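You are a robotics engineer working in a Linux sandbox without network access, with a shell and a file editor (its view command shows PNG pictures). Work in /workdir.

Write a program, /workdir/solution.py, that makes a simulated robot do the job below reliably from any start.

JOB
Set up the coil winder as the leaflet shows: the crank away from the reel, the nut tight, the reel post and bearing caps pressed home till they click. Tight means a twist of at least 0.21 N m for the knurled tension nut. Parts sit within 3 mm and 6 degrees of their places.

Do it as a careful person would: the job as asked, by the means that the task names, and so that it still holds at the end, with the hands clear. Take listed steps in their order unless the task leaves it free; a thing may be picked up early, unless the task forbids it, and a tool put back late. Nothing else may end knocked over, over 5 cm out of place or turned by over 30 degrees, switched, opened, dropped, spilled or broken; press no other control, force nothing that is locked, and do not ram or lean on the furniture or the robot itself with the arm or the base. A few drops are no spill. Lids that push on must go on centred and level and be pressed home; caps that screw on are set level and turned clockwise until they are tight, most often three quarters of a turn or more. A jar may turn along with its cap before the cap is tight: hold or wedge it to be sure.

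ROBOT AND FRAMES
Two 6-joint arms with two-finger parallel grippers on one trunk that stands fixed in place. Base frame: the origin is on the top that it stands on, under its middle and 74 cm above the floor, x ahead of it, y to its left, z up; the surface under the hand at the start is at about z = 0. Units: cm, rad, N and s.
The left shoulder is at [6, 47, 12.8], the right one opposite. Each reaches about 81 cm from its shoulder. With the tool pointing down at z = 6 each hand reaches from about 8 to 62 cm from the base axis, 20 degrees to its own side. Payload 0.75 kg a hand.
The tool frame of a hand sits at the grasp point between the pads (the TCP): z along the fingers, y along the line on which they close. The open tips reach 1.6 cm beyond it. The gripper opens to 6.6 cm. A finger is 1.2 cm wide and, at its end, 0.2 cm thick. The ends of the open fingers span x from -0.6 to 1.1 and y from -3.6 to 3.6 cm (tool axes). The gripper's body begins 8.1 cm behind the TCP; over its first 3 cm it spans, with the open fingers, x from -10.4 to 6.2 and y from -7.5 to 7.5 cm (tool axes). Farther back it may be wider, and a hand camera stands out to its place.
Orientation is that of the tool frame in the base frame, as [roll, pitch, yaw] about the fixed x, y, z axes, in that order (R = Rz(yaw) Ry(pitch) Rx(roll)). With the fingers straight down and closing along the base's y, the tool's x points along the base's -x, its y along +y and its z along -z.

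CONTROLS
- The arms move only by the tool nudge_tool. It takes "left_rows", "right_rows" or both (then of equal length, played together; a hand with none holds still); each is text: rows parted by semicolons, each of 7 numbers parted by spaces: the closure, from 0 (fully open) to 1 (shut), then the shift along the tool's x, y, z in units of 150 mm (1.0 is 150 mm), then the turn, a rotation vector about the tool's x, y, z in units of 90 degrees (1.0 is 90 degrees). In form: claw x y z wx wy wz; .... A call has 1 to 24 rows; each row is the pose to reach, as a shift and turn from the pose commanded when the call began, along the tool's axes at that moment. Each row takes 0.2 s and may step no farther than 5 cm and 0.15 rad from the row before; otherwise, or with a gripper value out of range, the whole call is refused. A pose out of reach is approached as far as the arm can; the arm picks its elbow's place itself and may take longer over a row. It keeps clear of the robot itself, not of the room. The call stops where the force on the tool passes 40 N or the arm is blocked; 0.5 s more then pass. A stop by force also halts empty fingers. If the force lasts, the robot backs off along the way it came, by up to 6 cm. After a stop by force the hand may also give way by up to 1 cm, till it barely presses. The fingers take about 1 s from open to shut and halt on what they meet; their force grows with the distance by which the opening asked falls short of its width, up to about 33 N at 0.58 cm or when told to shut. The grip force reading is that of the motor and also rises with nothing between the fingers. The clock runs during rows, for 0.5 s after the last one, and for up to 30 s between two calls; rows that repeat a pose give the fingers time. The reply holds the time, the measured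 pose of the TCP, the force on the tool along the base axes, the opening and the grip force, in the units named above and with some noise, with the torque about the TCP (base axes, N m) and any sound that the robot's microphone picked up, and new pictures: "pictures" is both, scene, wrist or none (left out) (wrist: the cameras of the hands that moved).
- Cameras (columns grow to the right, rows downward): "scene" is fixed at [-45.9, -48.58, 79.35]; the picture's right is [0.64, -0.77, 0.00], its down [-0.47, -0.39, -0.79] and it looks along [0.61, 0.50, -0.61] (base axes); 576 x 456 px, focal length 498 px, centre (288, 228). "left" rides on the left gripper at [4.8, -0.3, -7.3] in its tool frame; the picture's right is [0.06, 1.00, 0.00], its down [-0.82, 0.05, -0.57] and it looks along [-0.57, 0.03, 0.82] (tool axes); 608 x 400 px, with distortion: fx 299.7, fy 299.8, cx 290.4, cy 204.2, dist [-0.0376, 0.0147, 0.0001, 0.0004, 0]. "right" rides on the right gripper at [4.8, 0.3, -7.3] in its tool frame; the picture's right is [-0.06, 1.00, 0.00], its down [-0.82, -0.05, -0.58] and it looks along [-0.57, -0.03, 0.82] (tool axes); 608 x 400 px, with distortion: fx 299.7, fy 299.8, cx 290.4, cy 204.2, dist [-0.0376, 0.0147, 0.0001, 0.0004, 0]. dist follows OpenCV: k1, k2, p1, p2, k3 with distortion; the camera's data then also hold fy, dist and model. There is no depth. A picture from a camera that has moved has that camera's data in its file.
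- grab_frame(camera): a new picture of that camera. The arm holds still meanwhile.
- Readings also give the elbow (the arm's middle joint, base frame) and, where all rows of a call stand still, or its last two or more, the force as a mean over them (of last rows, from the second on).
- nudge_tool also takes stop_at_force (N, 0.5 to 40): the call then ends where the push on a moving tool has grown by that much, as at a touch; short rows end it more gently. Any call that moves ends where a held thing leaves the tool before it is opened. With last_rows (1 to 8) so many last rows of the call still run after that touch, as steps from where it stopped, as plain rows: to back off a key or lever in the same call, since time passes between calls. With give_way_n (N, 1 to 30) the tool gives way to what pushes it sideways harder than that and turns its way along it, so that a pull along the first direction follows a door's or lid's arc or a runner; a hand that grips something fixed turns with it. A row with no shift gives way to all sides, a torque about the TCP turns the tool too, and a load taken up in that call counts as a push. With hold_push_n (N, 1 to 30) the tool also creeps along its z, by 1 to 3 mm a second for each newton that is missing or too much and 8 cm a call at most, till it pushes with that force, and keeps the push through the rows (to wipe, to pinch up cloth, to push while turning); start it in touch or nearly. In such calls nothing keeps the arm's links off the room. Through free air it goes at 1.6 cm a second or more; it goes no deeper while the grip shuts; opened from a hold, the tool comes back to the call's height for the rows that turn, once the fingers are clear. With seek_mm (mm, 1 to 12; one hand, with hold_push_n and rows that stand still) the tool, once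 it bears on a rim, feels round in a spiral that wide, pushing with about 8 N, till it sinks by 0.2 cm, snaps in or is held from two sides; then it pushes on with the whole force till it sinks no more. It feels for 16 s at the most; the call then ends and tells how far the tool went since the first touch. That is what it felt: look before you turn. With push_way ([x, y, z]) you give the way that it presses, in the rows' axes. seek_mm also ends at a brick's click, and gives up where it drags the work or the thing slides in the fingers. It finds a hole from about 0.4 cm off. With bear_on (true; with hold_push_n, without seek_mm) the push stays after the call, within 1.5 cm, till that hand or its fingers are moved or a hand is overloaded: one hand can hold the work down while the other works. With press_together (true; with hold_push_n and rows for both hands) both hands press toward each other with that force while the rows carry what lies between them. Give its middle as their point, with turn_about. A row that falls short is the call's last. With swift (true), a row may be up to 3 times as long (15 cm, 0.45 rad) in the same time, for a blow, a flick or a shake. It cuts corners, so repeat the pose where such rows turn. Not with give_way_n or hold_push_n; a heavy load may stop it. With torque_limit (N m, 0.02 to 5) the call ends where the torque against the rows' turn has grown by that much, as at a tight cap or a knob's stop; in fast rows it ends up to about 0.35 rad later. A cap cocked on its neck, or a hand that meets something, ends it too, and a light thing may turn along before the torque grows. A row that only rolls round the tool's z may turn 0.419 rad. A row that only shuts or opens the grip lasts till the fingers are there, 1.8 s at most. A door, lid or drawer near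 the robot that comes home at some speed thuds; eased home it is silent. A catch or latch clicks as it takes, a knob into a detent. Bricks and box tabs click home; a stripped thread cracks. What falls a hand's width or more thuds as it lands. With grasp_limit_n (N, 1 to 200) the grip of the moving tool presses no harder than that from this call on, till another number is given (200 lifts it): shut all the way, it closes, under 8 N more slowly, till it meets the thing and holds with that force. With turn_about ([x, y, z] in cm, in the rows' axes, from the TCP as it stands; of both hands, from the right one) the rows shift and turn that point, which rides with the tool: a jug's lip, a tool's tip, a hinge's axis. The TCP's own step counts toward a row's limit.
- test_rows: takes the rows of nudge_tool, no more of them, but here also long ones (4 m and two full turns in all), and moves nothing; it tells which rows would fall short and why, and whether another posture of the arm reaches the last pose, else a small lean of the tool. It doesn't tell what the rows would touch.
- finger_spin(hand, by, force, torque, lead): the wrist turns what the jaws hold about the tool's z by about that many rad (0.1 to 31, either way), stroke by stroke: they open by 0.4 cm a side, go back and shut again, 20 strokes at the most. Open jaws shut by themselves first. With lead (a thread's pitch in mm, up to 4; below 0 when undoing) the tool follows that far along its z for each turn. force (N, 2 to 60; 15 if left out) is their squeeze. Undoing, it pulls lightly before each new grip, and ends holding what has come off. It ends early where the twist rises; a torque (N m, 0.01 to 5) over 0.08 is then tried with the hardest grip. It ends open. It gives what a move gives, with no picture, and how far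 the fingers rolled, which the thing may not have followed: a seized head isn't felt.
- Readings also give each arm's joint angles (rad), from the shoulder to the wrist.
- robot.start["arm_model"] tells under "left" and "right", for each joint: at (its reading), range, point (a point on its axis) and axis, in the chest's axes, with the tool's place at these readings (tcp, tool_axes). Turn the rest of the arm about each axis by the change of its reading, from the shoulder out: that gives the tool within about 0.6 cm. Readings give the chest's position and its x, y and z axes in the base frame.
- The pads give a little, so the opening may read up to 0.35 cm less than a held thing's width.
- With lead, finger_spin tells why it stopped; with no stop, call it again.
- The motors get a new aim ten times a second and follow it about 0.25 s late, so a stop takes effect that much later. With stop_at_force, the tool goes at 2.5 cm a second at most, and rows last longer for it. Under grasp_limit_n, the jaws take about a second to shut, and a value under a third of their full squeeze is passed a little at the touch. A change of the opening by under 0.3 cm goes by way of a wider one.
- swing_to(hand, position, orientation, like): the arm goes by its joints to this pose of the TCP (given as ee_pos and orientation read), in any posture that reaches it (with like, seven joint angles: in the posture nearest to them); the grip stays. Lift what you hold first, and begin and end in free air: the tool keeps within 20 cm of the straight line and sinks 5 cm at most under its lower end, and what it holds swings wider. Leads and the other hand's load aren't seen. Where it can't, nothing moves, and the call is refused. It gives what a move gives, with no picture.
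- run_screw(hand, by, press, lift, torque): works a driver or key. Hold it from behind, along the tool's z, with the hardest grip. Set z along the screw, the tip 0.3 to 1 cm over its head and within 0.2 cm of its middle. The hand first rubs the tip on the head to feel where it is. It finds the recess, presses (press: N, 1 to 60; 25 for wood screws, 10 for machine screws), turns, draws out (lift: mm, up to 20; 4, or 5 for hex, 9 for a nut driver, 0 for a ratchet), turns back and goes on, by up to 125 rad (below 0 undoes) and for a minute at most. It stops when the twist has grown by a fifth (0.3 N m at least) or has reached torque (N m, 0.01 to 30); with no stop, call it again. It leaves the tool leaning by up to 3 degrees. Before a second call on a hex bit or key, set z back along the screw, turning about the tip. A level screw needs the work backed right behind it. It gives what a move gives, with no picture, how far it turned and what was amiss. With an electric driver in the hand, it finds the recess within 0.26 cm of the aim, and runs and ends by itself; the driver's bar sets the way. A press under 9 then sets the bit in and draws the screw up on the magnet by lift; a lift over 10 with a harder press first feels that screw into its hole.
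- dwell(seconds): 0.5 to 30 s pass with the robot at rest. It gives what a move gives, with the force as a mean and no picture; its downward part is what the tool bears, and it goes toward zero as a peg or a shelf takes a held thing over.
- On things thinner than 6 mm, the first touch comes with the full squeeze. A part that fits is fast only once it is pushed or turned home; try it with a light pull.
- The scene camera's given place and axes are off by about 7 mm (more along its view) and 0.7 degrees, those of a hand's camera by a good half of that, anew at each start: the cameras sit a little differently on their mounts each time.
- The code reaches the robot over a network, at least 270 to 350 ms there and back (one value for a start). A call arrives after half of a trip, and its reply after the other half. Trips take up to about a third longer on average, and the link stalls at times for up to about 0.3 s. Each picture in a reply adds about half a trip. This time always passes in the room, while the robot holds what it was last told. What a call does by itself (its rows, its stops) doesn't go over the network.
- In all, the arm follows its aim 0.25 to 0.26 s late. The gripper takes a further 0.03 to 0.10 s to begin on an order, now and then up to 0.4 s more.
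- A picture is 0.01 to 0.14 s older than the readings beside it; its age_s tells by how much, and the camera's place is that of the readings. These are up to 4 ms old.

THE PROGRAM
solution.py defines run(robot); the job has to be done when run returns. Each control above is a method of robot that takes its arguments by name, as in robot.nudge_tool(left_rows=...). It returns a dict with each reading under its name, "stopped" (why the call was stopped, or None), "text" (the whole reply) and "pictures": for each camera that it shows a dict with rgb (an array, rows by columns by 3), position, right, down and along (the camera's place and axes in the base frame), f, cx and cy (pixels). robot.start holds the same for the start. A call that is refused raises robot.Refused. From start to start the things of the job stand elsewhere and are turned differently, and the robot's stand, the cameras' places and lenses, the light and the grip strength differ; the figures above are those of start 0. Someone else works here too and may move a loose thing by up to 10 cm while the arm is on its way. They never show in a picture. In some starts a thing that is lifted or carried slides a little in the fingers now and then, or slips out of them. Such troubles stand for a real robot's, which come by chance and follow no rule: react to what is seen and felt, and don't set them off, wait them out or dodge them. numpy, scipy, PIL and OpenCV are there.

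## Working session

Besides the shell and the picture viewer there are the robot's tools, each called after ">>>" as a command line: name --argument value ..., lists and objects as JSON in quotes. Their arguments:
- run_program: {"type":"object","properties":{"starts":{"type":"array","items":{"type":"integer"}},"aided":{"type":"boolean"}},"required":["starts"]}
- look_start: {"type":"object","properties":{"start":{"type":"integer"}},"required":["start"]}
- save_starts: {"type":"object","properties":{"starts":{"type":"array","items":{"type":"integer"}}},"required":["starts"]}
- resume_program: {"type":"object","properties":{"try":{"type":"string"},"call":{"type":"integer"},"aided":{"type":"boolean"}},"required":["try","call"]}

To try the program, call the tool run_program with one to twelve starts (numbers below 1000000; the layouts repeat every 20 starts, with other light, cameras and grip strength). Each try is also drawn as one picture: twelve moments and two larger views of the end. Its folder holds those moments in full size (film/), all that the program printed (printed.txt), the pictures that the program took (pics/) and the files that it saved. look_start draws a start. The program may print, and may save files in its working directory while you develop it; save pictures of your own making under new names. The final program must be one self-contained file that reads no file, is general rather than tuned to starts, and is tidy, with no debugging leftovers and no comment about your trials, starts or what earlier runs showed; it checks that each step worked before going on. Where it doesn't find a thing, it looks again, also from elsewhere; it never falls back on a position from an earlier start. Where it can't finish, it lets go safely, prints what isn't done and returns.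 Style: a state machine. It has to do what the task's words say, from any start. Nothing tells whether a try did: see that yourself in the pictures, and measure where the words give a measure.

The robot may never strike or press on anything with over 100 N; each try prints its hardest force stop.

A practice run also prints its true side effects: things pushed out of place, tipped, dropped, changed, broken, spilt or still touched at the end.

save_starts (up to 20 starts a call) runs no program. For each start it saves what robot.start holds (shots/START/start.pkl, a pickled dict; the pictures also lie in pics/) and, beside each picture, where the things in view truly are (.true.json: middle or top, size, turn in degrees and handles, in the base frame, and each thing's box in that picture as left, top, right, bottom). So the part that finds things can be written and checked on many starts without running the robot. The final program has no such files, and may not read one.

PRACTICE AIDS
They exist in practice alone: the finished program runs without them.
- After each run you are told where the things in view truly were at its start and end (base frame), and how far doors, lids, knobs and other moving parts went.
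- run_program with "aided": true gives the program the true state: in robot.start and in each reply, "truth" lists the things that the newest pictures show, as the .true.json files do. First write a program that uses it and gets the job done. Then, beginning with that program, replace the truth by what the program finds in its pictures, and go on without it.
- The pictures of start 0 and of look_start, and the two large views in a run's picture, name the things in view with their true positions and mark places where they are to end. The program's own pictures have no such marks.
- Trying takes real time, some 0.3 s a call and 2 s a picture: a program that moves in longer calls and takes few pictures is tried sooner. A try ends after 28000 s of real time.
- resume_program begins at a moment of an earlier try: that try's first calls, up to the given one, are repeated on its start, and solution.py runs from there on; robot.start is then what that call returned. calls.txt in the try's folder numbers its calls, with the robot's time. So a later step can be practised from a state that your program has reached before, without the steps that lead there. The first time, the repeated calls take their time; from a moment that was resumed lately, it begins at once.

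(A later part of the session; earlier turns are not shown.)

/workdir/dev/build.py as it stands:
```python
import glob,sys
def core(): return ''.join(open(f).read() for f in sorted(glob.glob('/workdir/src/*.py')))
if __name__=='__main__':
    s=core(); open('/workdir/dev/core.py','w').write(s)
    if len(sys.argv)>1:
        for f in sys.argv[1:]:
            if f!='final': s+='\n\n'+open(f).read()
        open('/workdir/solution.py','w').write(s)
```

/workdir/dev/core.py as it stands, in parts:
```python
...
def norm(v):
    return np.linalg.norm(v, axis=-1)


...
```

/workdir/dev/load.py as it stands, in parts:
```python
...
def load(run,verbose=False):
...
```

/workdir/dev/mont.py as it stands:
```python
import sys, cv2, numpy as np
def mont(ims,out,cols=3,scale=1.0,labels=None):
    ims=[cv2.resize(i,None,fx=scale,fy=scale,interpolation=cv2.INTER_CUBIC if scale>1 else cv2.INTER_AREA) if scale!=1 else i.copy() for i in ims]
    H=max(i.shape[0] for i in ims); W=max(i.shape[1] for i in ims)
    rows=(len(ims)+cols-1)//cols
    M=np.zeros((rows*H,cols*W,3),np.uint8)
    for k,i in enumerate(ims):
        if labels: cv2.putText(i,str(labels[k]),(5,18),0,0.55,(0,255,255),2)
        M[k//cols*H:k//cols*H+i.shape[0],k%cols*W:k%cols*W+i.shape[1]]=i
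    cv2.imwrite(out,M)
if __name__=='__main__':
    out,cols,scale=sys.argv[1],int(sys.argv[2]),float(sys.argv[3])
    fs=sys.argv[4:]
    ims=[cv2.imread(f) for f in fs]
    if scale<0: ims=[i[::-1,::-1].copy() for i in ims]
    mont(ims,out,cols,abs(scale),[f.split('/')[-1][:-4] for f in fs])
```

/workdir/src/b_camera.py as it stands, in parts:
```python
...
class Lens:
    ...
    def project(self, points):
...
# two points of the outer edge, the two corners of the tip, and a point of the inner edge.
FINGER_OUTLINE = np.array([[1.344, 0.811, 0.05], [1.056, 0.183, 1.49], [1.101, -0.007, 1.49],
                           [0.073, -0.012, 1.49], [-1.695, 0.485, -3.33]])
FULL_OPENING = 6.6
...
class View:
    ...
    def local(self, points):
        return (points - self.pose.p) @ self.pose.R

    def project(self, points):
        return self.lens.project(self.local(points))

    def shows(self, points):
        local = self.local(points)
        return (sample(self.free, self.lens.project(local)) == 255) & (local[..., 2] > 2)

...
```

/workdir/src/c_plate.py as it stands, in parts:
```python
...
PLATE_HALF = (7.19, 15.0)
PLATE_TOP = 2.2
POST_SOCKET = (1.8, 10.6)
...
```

```bash
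cd /workdir; python3 - <<'EOF'
p='/workdir/src/b_camera.py'; s=open(p).read()
s=s.replace("""[[1.344, 0.811, 0.05], [1.056, 0.183, 1.49], [1.101, -0.007, 1.49],
                           [0.073, -0.012, 1.49], [-1.695, 0.485, -3.33]]""","""[[1.14, 0.811, 0.16], [0.852, 0.183, 1.6], [0.897, -0.007, 1.6],
                           [-0.131, -0.012, 1.6], [-1.899, 0.485, -3.22]]""")
open(p,'w').write(s)
EOF
sed -i 's/^PLATE_TOP = 2.2/PLATE_TOP = 2.4/' src/c_plate.py; python3 dev/build.py; cd dev; python3 load.py; cat > /tmp/t.py <<'EOF'
import sys; sys.path.insert(0,'/workdir/dev')
from load import *
C={}
for s in(20,22,25,8,30,33,37,39):
    d=load(f'006_start{s}')
    for t in d.T:
        n=t['name'].split()[-1]; c=np.array(t['centre']); rad=norm(np.array(t['size']))/2*0.95
        for v in d.V:
            if v.shows(c[None]+np.r_[np.eye(3),-np.eye(3)]*rad*0.6).all():
                u=v.project(c); z=v.local(c)[2]; r=rad*300/z
                im=cv2.warpAffine(v.image[:,:,::-1],np.array([[r/110,0,u[0]-r],[0,r/110,u[1]-r]]),(220,220),flags=cv2.INTER_CUBIC|cv2.WARP_INVERSE_MAP)[::-1,::-1]
                C.setdefault(n+('L' if t['tilt']>20 else ''),[]).append((z,im))
pickle.dump(C,open('/tmp/C.pkl','wb'))
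ims=[]
for n in 'upright uprightL post postL pin cap mandrel'.split():
    l=sorted(C[n],key=lambda a:a[0]); l=(l*8)[:8]; ims+=[a[1] for a in l]
mont(ims,'/workdir/v/a.png',8)
ims=[]
for n in 'roller reel disc collar nut'.split():
    l=sorted(C[n],key=lambda a:a[0]); l=(l*8)[:8]; ims+=[a[1] for a in l]
mont(ims,'/workdir/v/b.png',8)
EOF
python3 /tmp/t.py >/dev/null
```

```text
plate? 11 0.5844155844155844 154
20 17 [22.197 -6.788  2.4  ] 0.42 rms [0.13 0.09 0.23] [0.03 0.13 0.04] 0.8
   [-0.6  0.   0.2  0.8  0.3  1.6] [-0.    0.12  0.04] [-0.   -0.14  0.02] [ 0.    0.   -0.04] [ 0.19  0.2  -0.04]
   [-0.9 -0.3 -0.   3.4 -0.7  0.2] [ 0.   -0.12  0.02] [ 0.14  0.15 -0.03] [ 0.   -0.01 -0.04] [-0.07 -0.12  0.  ]
22 18 [27.025  7.998  2.4  ] -0.53 rms [0.17 0.14 0.19] [0.09 0.18 0.05] 0.8
   [ 2.1  0.1 -0.4 -4.6 -1.3  0.5] [-0.02 -0.04 -0.08] [-0.15  0.23 -0.09] [ 0.01 -0.01 -0.06] [ 0.21  0.01 -0.01]
   [-1.2  0.5 -0.1  2.2  1.6  2.1] [0.02 0.04 0.05] [-0.27 -0.61 -0.05] [-0.01  0.   -0.03] [-0.15 -0.02  0.05]
plate? 9 0.6140350877192983 57
plate? 11 0.5514705882352942 136
25 16 [26.891 -1.689  2.4  ] 0.62 rms [0.14 0.14 0.18] [0.09 0.09 0.05] 0.7
   [-0.2  0.1  0.1 -1.3  1.7  1.7] [ 0.    0.01 -0.01] [ 0.06 -0.07  0.01] [ 0.   -0.   -0.04] [ 0.14 -0.17 -0.04]
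   [-0.2 -0.1  0.   2.  -0.9  0.7] [-0.   -0.01  0.06] [ 0.08  0.08 -0.01] [ 0.01 -0.01 -0.03] [-0.23  0.03  0.02]
8 18 [27.096 -2.263  2.4  ] -0.21 rms [0.12 0.1  0.18] [0.07 0.1  0.03] 0.8
   [-0.5  0.1 -0.7  2.6 -0.2 -1.9] [-0.    0.13 -0.02] [-0.15  0.24  0.02] [-0.    0.01 -0.03] [ 0.22 -0.18  0.04]
   [-0.7 -0.4  0.5  1.  -0.2 -0.7] [ 0.   -0.13  0.09] [ 0.19  0.24 -0.03] [ 0.   -0.01 -0.05] [-0.15 -0.09 -0.01]
30 18 [26.749 -2.311  2.4  ] -0.3 rms [0.17 0.22 0.52] [0.45 0.22 0.05] 0.7
   [-1.4 -0.4 -0.   5.   0.5  2.7] [ 0.01  0.11 -0.08] [-0.1   0.09  0.06] [ 0.   -0.01  0.  ] [ 0.12 -0.23 -0.06]
   [-0.3  0.   0.4 -0.1  1.1 -3. ] [-0.01 -0.11  0.07] [-0.09 -0.23 -0.01] [ 0.   -0.02 -0.06] [-0.24  0.07 -0.07]
33 18 [27.761  2.565  2.4  ] -0.66 rms [0.12 0.13 0.14] [0.07 0.13 0.05] 0.7
   [-0.1  0.1 -0.2  2.3 -3.5 -0.4] [-0.    0.01 -0.03] [ 0.09 -0.07  0.  ] [ 0.    0.   -0.06] [0.1  0.08 0.01]
   [-0.1  0.1  0.3 -1.9 -0.8 -3.5] [ 0.   -0.01  0.02] [-0.09 -0.2  -0.  ] [ 0.01 -0.01 -0.08] [-0.26 -0.08 -0.08]
plate? 9 0.5384615384615384 65
37 17 [27.081 -1.581  2.4  ] 0.35 rms [0.16 0.12 0.16] [0.07 0.13 0.04] 0.7
   [ 0.8  0.1 -0.  -4.   0.7  0.2] [-0.01 -0.03 -0.04] [ 0.04  0.02 -0.03] [-0.    0.01 -0.06] [ 0.13 -0.05 -0.01]
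   [-0.5  0.  -0.2  2.9 -0.7  1.8] [ 0.01  0.03 -0.02] [-0.06 -0.09 -0.02] [ 0.02  0.   -0.04] [-0.14 -0.03  0.04]
39 18 [22.665 -2.421  2.4  ] -0.83 rms [0.11 0.13 0.2 ] [0.05 0.14 0.05] 0.7
   [ 0.   0.2 -0.5  2.3 -3.2 -1.6] [-0.    0.07 -0.  ] [ 0.09  0.02 -0.  ] [ 0.01  0.   -0.05] [ 0.13 -0.19  0.04]
   [-0.8 -0.1  0.1 -0.4  0.1  1. ] [ 0.   -0.07  0.02] [ 0.07  0.08 -0.03] [ 0.01 -0.03 -0.08] [-0.36  0.06  0.02]
```

View /workdir/v/a.png

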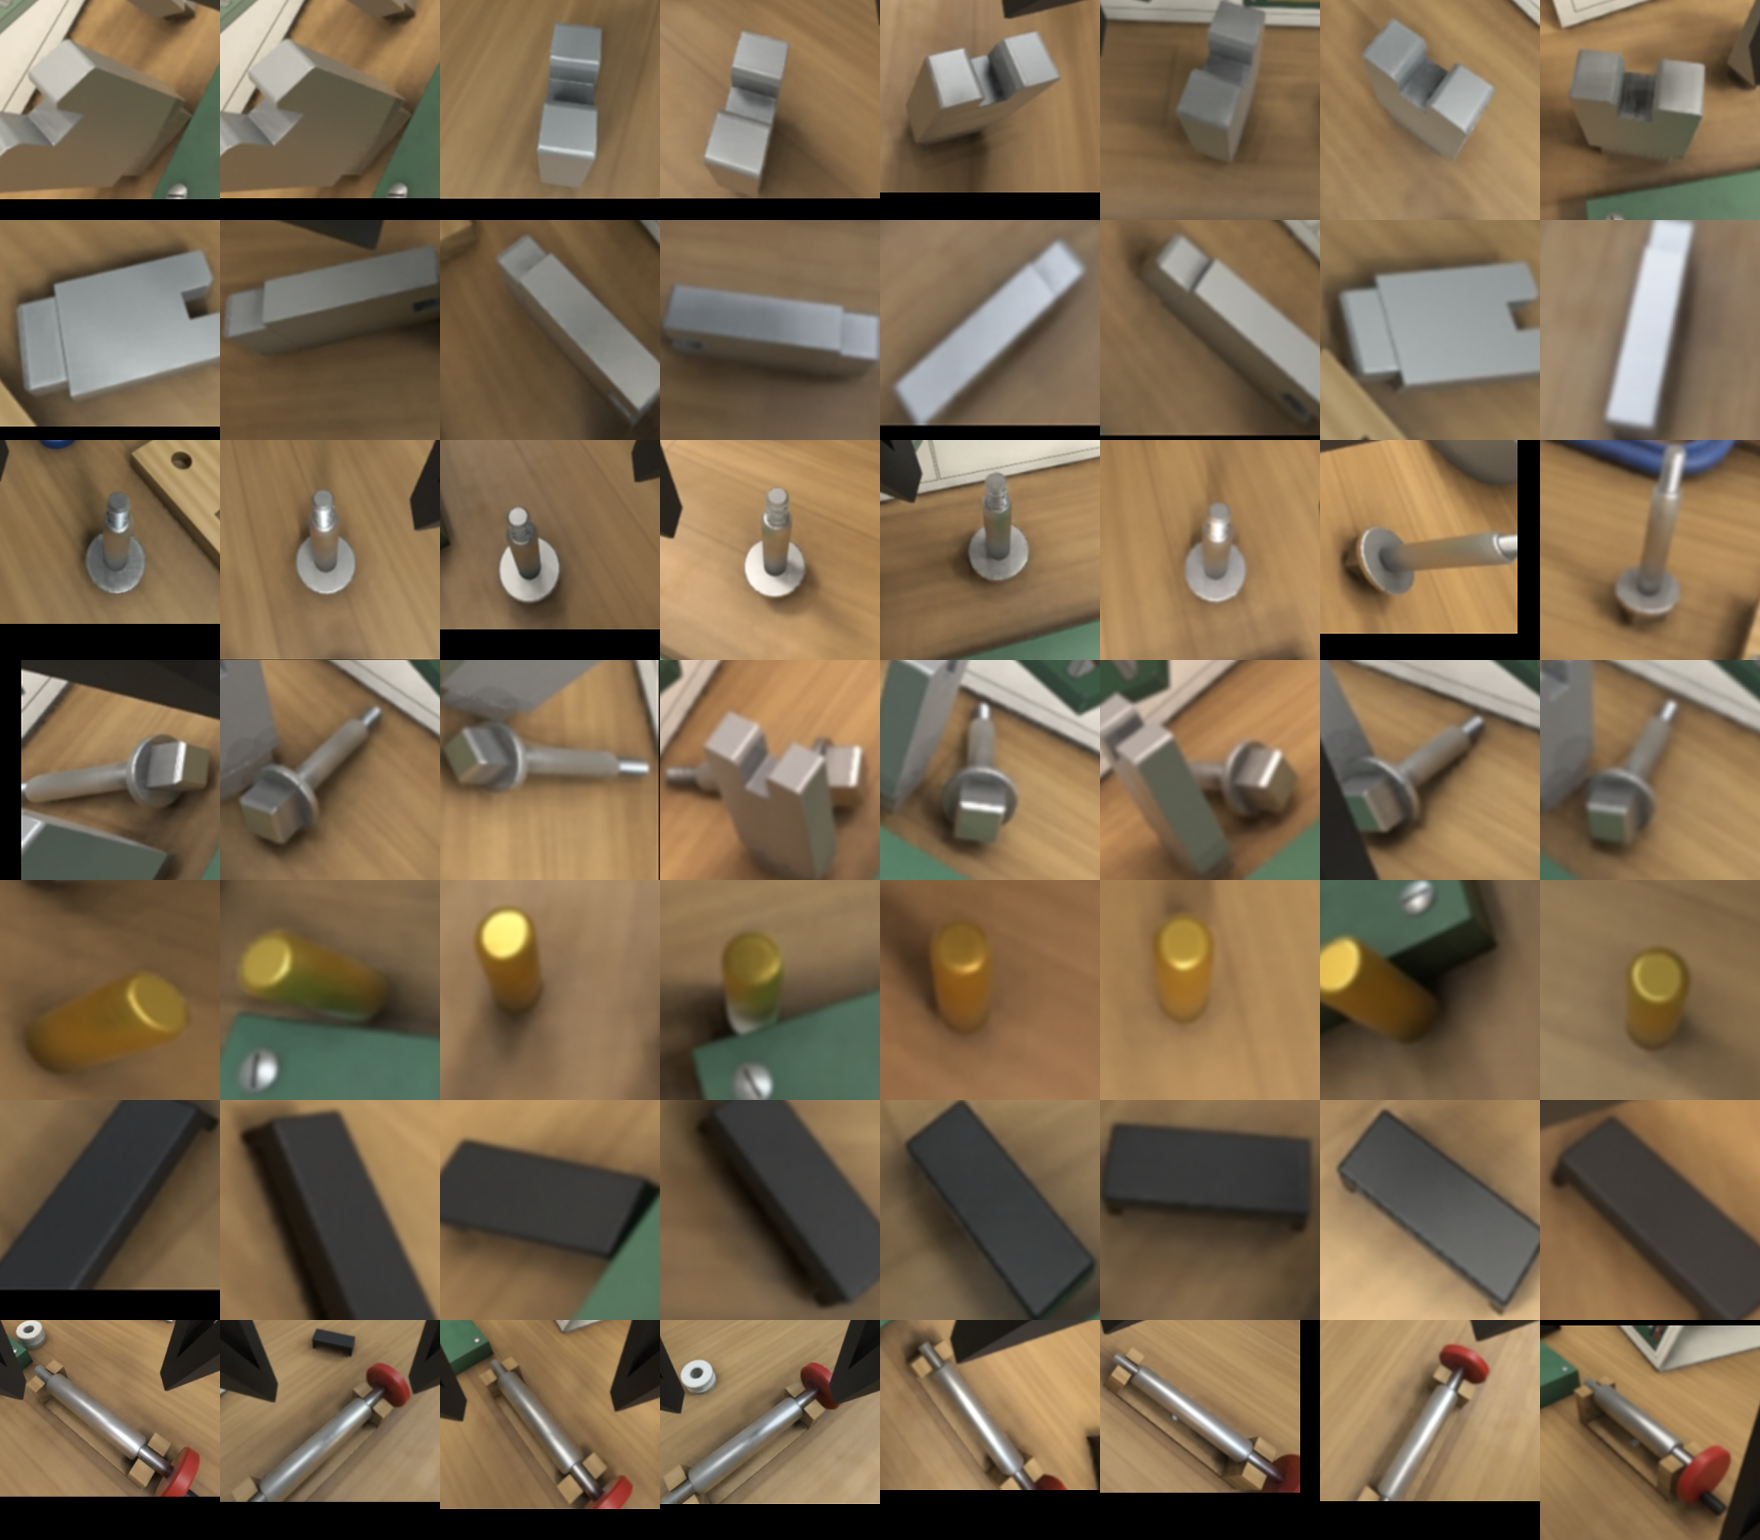

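View /workdir/v/b.png

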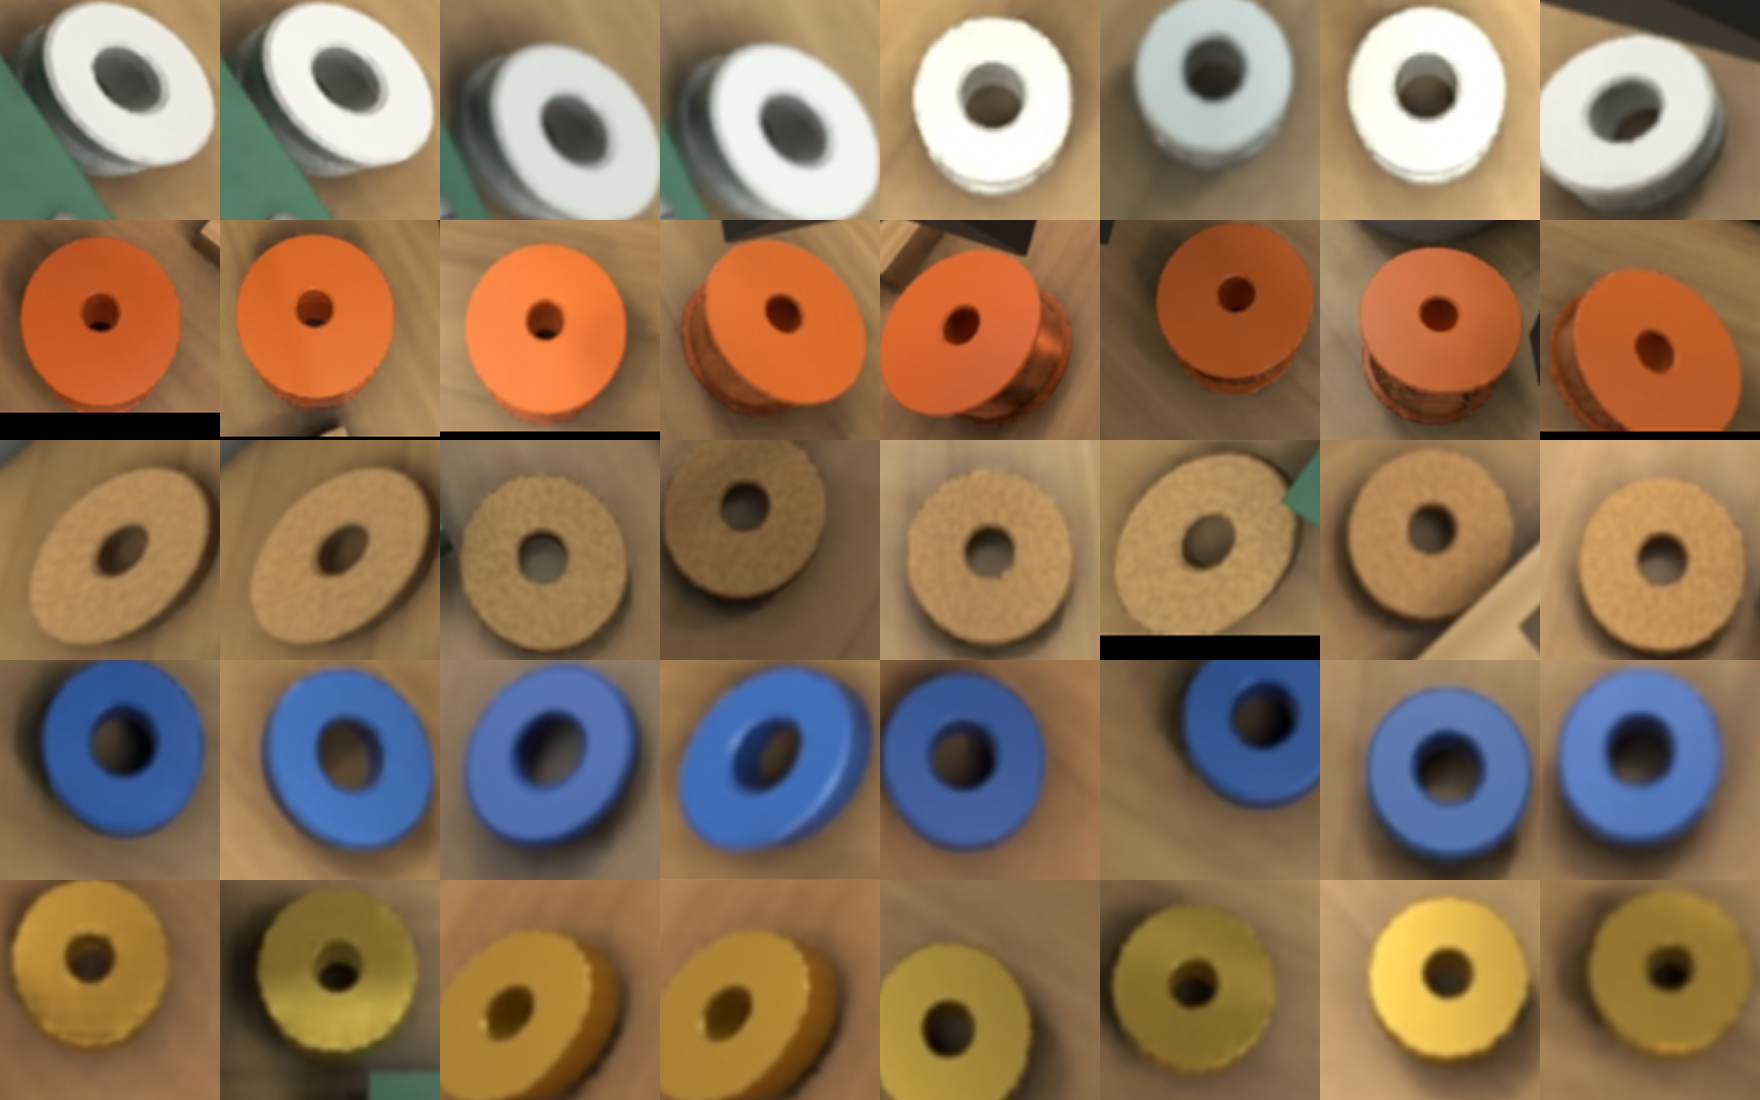

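```bash
cd /workdir && ls -la . src dev && wc -l src/*.py dev/*.py
```

```text
.:
total 48
drwxr-xr-x  9 agent agent 4096 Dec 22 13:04 .
drwxr-xr-x 22 root  root  4096 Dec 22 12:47 ..
drwxr-xr-x  2 agent agent 4096 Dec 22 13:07 dev
drwxr-xr-x  2 agent agent 4096 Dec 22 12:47 pics
drwxr-xr-x 16 agent agent 4096 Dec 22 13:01 runs
drwxr-xr-x 22 agent agent 4096 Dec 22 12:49 shots
-rw-r--r--  1 agent agent 6212 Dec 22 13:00 solution.py
drwxr-xr-x  2 agent agent 4096 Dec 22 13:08 src
drwxr-xr-x  3 agent agent 4096 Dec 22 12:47 start0
drwxr-xr-x  2 agent agent 4096 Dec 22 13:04 v

dev:
total 76
drwxr-xr-x 2 agent agent  4096 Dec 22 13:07 .
drwxr-xr-x 9 agent agent  4096 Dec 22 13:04 ..
-rw-r--r-- 1 agent agent   345 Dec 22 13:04 build.py
-rw-r--r-- 1 agent agent 21276 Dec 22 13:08 core.py
-rw-r--r-- 1 agent agent  2353 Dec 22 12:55 errfit.py
-rw-r--r-- 1 agent agent  1103 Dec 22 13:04 fingerfit.py
-rw-r--r-- 1 agent agent  2646 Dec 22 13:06 fingerfit2.py
-rw-r--r-- 1 agent agent  4551 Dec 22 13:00 lib0.py
-rw-r--r-- 1 agent agent  2067 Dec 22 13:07 load.py
-rw-r--r-- 1 agent agent   844 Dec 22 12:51 mont.py
-rw-r--r-- 1 agent agent  1690 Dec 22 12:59 off.py
-rw-r--r-- 1 agent agent  5769 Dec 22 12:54 platefit.py

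src:
total 32
drwxr-xr-x 2 agent agent 4096 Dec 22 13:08 .
drwxr-xr-x 9 agent agent 4096 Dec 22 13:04 ..
-rw-r--r-- 1 agent agent 3069 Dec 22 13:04 a_geometry.py
-rw-r--r-- 1 agent agent 7968 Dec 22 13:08 b_camera.py
-rw-r--r-- 1 agent agent 3145 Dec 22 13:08 c_plate.py
-rw-r--r-- 1 agent agent 7094 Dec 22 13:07 e_model.py
  103 src/a_geometry.py
  169 src/b_camera.py
   69 src/c_plate.py
  131 src/e_model.py
    8 dev/build.py
  472 dev/core.py
   40 dev/errfit.py
   17 dev/fingerfit.py
   36 dev/fingerfit2.py
   75 dev/lib0.py
   38 dev/load.py
   16 dev/mont.py
   29 dev/off.py
   85 dev/platefit.py
 1288 total
```

```bash
cd /workdir && cat src/a_geometry.py src/b_camera.py
```

```text
"""Sets up the coil winder in the order of its leaflet.

Each hand first calibrates itself on the winder's base plate and surveys the bench with its
camera. Parts are found by colour and located by fitting the edges of solid models to the
pictures. A state machine then takes every part through look, pick, fit and check; a part that
lies on its side, or that only the other hand can fit, is first stood on a free spot.

Lengths are in cm, angles in rad, forces in N.
"""
import itertools
import math
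import re
from dataclasses import dataclass, field

import cv2
import numpy as np
from scipy import ndimage
from scipy.spatial.transform import Rotation

DEG = math.pi / 180
X, Y, Z = np.eye(3)
TOOL_DOWN = np.diag([-1.0, 1.0, -1.0])


# ------------------------------------------------------------------------------------ geometry

def norm(v):
    return np.linalg.norm(v, axis=-1)


def unit(v):
    return v / (norm(v)[..., None] + 1e-12)


def wrap(angle, period=2 * math.pi):
    return (angle + period / 2) % period - period / 2


def rot(vector):
    """Rotation matrices of rotation vectors (any leading dimensions)."""
    vector = np.asarray(vector, float)
    return Rotation.from_rotvec(vector.reshape(-1, 3)).as_matrix().reshape(vector.shape + (3,))


def rotvec(matrix):
    return Rotation.from_matrix(matrix.reshape(-1, 3, 3)).as_rotvec().reshape(matrix.shape[:-1])


def turn_onto(a, b):
    """The smallest rotation that takes direction a to direction b."""
    axis = np.cross(a, b)
    return rot(unit(axis) * math.atan2(norm(axis), a @ b))


def apply(matrix, vector):
    return (matrix @ vector[..., None])[..., 0]


class Pose:
    """A rigid transform; p and R may have leading batch dimensions."""

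    def __init__(self, p=(0, 0, 0), R=np.eye(3)):
        self.p, self.R = np.array(p, float), np.array(R, float)

    def __matmul__(self, other):
        return Pose(self.p + apply(self.R, other.p), self.R @ other.R)

    def __call__(self, points):
        return np.asarray(points, float) @ self.R.T + self.p

    def __add__(self, shift):
        return Pose(self.p + shift, self.R)

    def __getitem__(self, index):
        return Pose(self.p[index], self.R[index])

    @staticmethod
    def stack(poses):
        return Pose([a.p for a in poses], [a.R for a in poses])

    def inv(self):
        back = np.swapaxes(self.R, -1, -2)
        return Pose(-apply(back, self.p), back)

    def moved(self, step):
        """Shifted and turned about its own origin by a 6-vector in the outer axes."""
        return Pose(self.p + step[..., :3], rot(step[..., 3:]) @ self.R)

    def minus(self, other):
        """The 6-vector by which `other` has to be moved to become this pose."""
        return np.concatenate([self.p - other.p, rotvec(self.R @ np.swapaxes(other.R, -1, -2))], -1)

    @property
    def yaw(self):
        return math.atan2(self.R[1, 0], self.R[0, 0])

    @property
    def tilt(self):
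        return math.acos(np.clip(self.R[2, 2], -1, 1))


def level_pose(x, y, z, yaw=0.0):
    return Pose([x, y, z], rot(yaw * Z))


# ------------------------------------------------------------------------------------ pictures

class Lens:
    """Projection between a hand camera's own frame and its picture."""

    def __init__(self, picture):
        self.focal = np.array([picture["f"], picture.get("fy", picture["f"])])
        self.centre = np.array([picture["cx"], picture["cy"]]) - 0.5
        self.dist = np.array(picture.get("dist", np.zeros(5)), float)
        self.shape = picture["rgb"].shape[:2]

    def project(self, points):
        flat = np.clip(points[..., :2] / np.maximum(points[..., 2:], 0.2), -3, 3)
        x, y = flat[..., 0], flat[..., 1]
        k1, k2, p1, p2, k3 = self.dist
        r2 = np.minimum(x * x + y * y, 2.0)
        gain = 1 + r2 * (k1 + r2 * (k2 + r2 * k3))
        bent = np.stack([x * gain + 2 * p1 * x * y + p2 * (r2 + 2 * x * x),
                         y * gain + 2 * p2 * x * y + p1 * (r2 + 2 * y * y)], -1)
        return bent * self.focal + self.centre

    def ray(self, pixels):
        pixels = np.asarray(pixels, float)
        rays = np.ones(pixels.shape[:-1] + (3,))
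        rays[..., :2] = (pixels - self.centre) / self.focal
        for _ in range(3):
            rays[..., :2] += (pixels - self.project(rays)) / self.focal
        return unit(rays)


def sample(image, pixels):
    """Bilinear samples of an image, zero outside it."""
    flat = np.asarray(pixels, np.float32).reshape(-1, 2)
    grid = np.zeros((len(flat) // 1024 + 1, 1024, 2), np.float32)
    grid.reshape(-1, 2)[:len(flat)] = flat
    values = cv2.remap(image, grid, None, cv2.INTER_LINEAR)
    return values.reshape((-1,) + image.shape[2:])[:len(flat)].reshape(pixels.shape[:-1] + image.shape[2:])


def edge_normals(lens, points, tangents):
    """Pixels of edge points given in the camera's frame, and the edges' normals in the picture."""
    pixels = lens.project(points)
    along = unit(lens.project(points + 0.01 * tangents) - pixels)
    return pixels, np.stack([along[:, 1], -along[:, 0]], -1)


def edge_peaks(image, pixels, normals, reach, keep=3):
    """The strongest colour steps within `reach` pixels along each normal: offsets and heights."""
    offsets = np.arange(-reach - 1.5, reach + 1.6, 0.5)
    along = np.stack([-normals[:, 1], normals[:, 0]], -1)[:, None]
    line = pixels[:, None] + offsets[:, None] * normals[:, None]
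    profile = sum(sample(image, line + side * along).astype(np.float32) for side in (-1, 0, 1)) / 3
    slope = norm(profile[:, 2:] - profile[:, :-2])
    before, at, after = slope[:, :-2], slope[:, 1:-1], slope[:, 2:]
    height = np.where((at >= before) & (at > after), at, 0)
    place = offsets[2:-2] + 0.25 * (before - after) / np.minimum(before - 2 * at + after, -1e-6)
    best = np.argsort(-height * np.exp(-0.5 * (offsets[2:-2] / reach) ** 2), axis=1)[:, :keep]
    return np.take_along_axis(place, best, 1), np.take_along_axis(height, best, 1)


# Outline of the finger on the tool's +y side as its camera sees it, y counted from the pad:
# two points of the outer edge, the two corners of the tip, and a point of the inner edge.
FINGER_OUTLINE = np.array([[1.14, 0.811, 0.16], [0.852, 0.183, 1.6], [0.897, -0.007, 1.6],
                           [-0.131, -0.012, 1.6], [-1.899, 0.485, -3.22]])
FULL_OPENING = 6.6


def finger_outline(side, opening):
    return (FINGER_OUTLINE + opening / 2 * Y) * [1, side, 1]


class View:
    """A picture of a hand camera with the joint angles at which it was taken."""

    def __init__(self, arm, rgb, q, opening):
        self.arm, self.lens, self.q, self.opening = arm, arm.lens, q, opening
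        self.image = cv2.GaussianBlur(np.ascontiguousarray(rgb, np.uint8), (0, 0), 0.7)
        self.update()

    def update(self):
        """Takes the camera's pose, and the area its fingers leave free, from the arm's model."""
        model = self.arm.model
        self.tool = model.tool(self.q)
        self.pose = self.tool @ model.mount
        rows, columns = self.lens.shape
        self.free = np.zeros(self.lens.shape, np.uint8)
        self.free[2:-2, 2:-2] = 255
        for side in (-1, 1):
            outer, top, _, corner, inner = pixels = self.lens.project(
                model.mount.inv()(finger_outline(side, self.opening)))
            shoulder = outer + (outer - top) * 28 / max(outer[1] - top[1], 1)
            border = columns * (0.5 + side)
            shape = np.vstack([[border, shoulder[1]], shoulder, pixels, corner + 3 * (inner - corner),
                               [border, 2 * rows]]).round().astype(np.int32)
            cv2.fillPoly(self.free, [shape], 0)
            cv2.polylines(self.free, [shape], True, 0, 5)

    def local(self, points):
        return (points - self.pose.p) @ self.pose.R

    def project(self, points):
        return self.lens.project(self.local(points))

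    def shows(self, points):
        local = self.local(points)
        return (sample(self.free, self.lens.project(local)) == 255) & (local[..., 2] > 2)

    def on_plane(self, pixels, height):
        rays = self.lens.ray(pixels) @ self.pose.R.T
        return self.pose.p + rays * ((height - self.pose.p[2]) / np.minimum(rays[..., 2:], -0.05))


@dataclass
class Fit:
    """A shape's pose as fitted to pictures; `support` is the share of its edges that were found."""
    pose: Pose
    support: float
    count: int
    information: np.ndarray


MIN_EDGE = 3.0
FREE = np.array([3, 3, 3, 0.2, 0.2, 0.2])


def match_edges(shape, pose, view, reach, hidden):
    """Edge offsets found in one view, and their derivative by a step of the shape's pose."""
    points, tangents = shape.edges(pose.inv()(view.pose.p))
    points, tangents = pose(points), tangents @ pose.R.T
    local = view.local(points)
    pixels, normals = edge_normals(view.lens, local, tangents @ view.pose.R)
    use = local[:, 2] > 2
    for side in (-1, 0, 1):
        use &= sample(view.free, pixels + side * min(reach, 4) * normals) == 255
    if hidden and use.any():
        use[use] = ~hidden(points[use], view)
    points, local, pixels, normals = points[use], local[use], pixels[use], normals[use]
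    offsets, heights = edge_peaks(view.image, pixels, normals, reach)
    slope = np.c_[normals, -(normals * local[:, :2]).sum(1) / local[:, 2]] * view.lens.focal[0] / local[:, 2:]
    slope = slope @ view.pose.R.T
    return offsets, heights, np.c_[slope, np.cross(points - pose.p, slope)]


def fit_shape(shape, guess, views, sigma, reaches=(4, 2), hidden=None, axes=np.eye(3), start=None):
    """Fits a shape's edges to views. `sigma` tells how far, along and about `axes`, `guess` may be off."""
    both = np.kron(np.eye(2), axes)
    stiffness = both @ np.diag(np.asarray(sigma, float) ** -2) @ both.T
    pose, support, count, information = start or guess, 0.0, 0, np.zeros((6, 6))
    for reach in reaches:
        matches = [match_edges(shape, pose, view, reach, hidden) for view in views]
        offsets, heights, slope = (np.concatenate(parts) for parts in zip(*matches))
        count = len(offsets)
        if count < 8:
            return Fit(pose, 0.0, count, np.zeros((6, 6)))
        trust = np.where(heights > MIN_EDGE, heights / (heights + 12), 0)
        trust *= heights / (heights.max(1, keepdims=True) + 1e-9)
        strayed, step = pose.minus(guess), np.zeros(6)
        for spread in np.geomspace(0.7 * reach, max(0.2 * reach, 0.6), 6):
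            misses = offsets - (slope @ step)[:, None]
            weights = trust * np.exp(-0.5 * (misses / spread) ** 2)
            weights /= (weights.sum(1, keepdims=True) + 0.3) * max(spread, 0.8) ** 2
            information = slope.T @ (slope * weights.sum(1)[:, None])
            pull = slope.T @ (weights * misses).sum(1) - stiffness @ (strayed + step)
            step += np.linalg.solve(information + stiffness, pull)
        support = float(((abs(misses) < max(0.2 * reach, 1.0)) & (trust > 0.1)).any(1).mean())
        pose = pose.moved(step)
    return Fit(pose, support, count, information)
```

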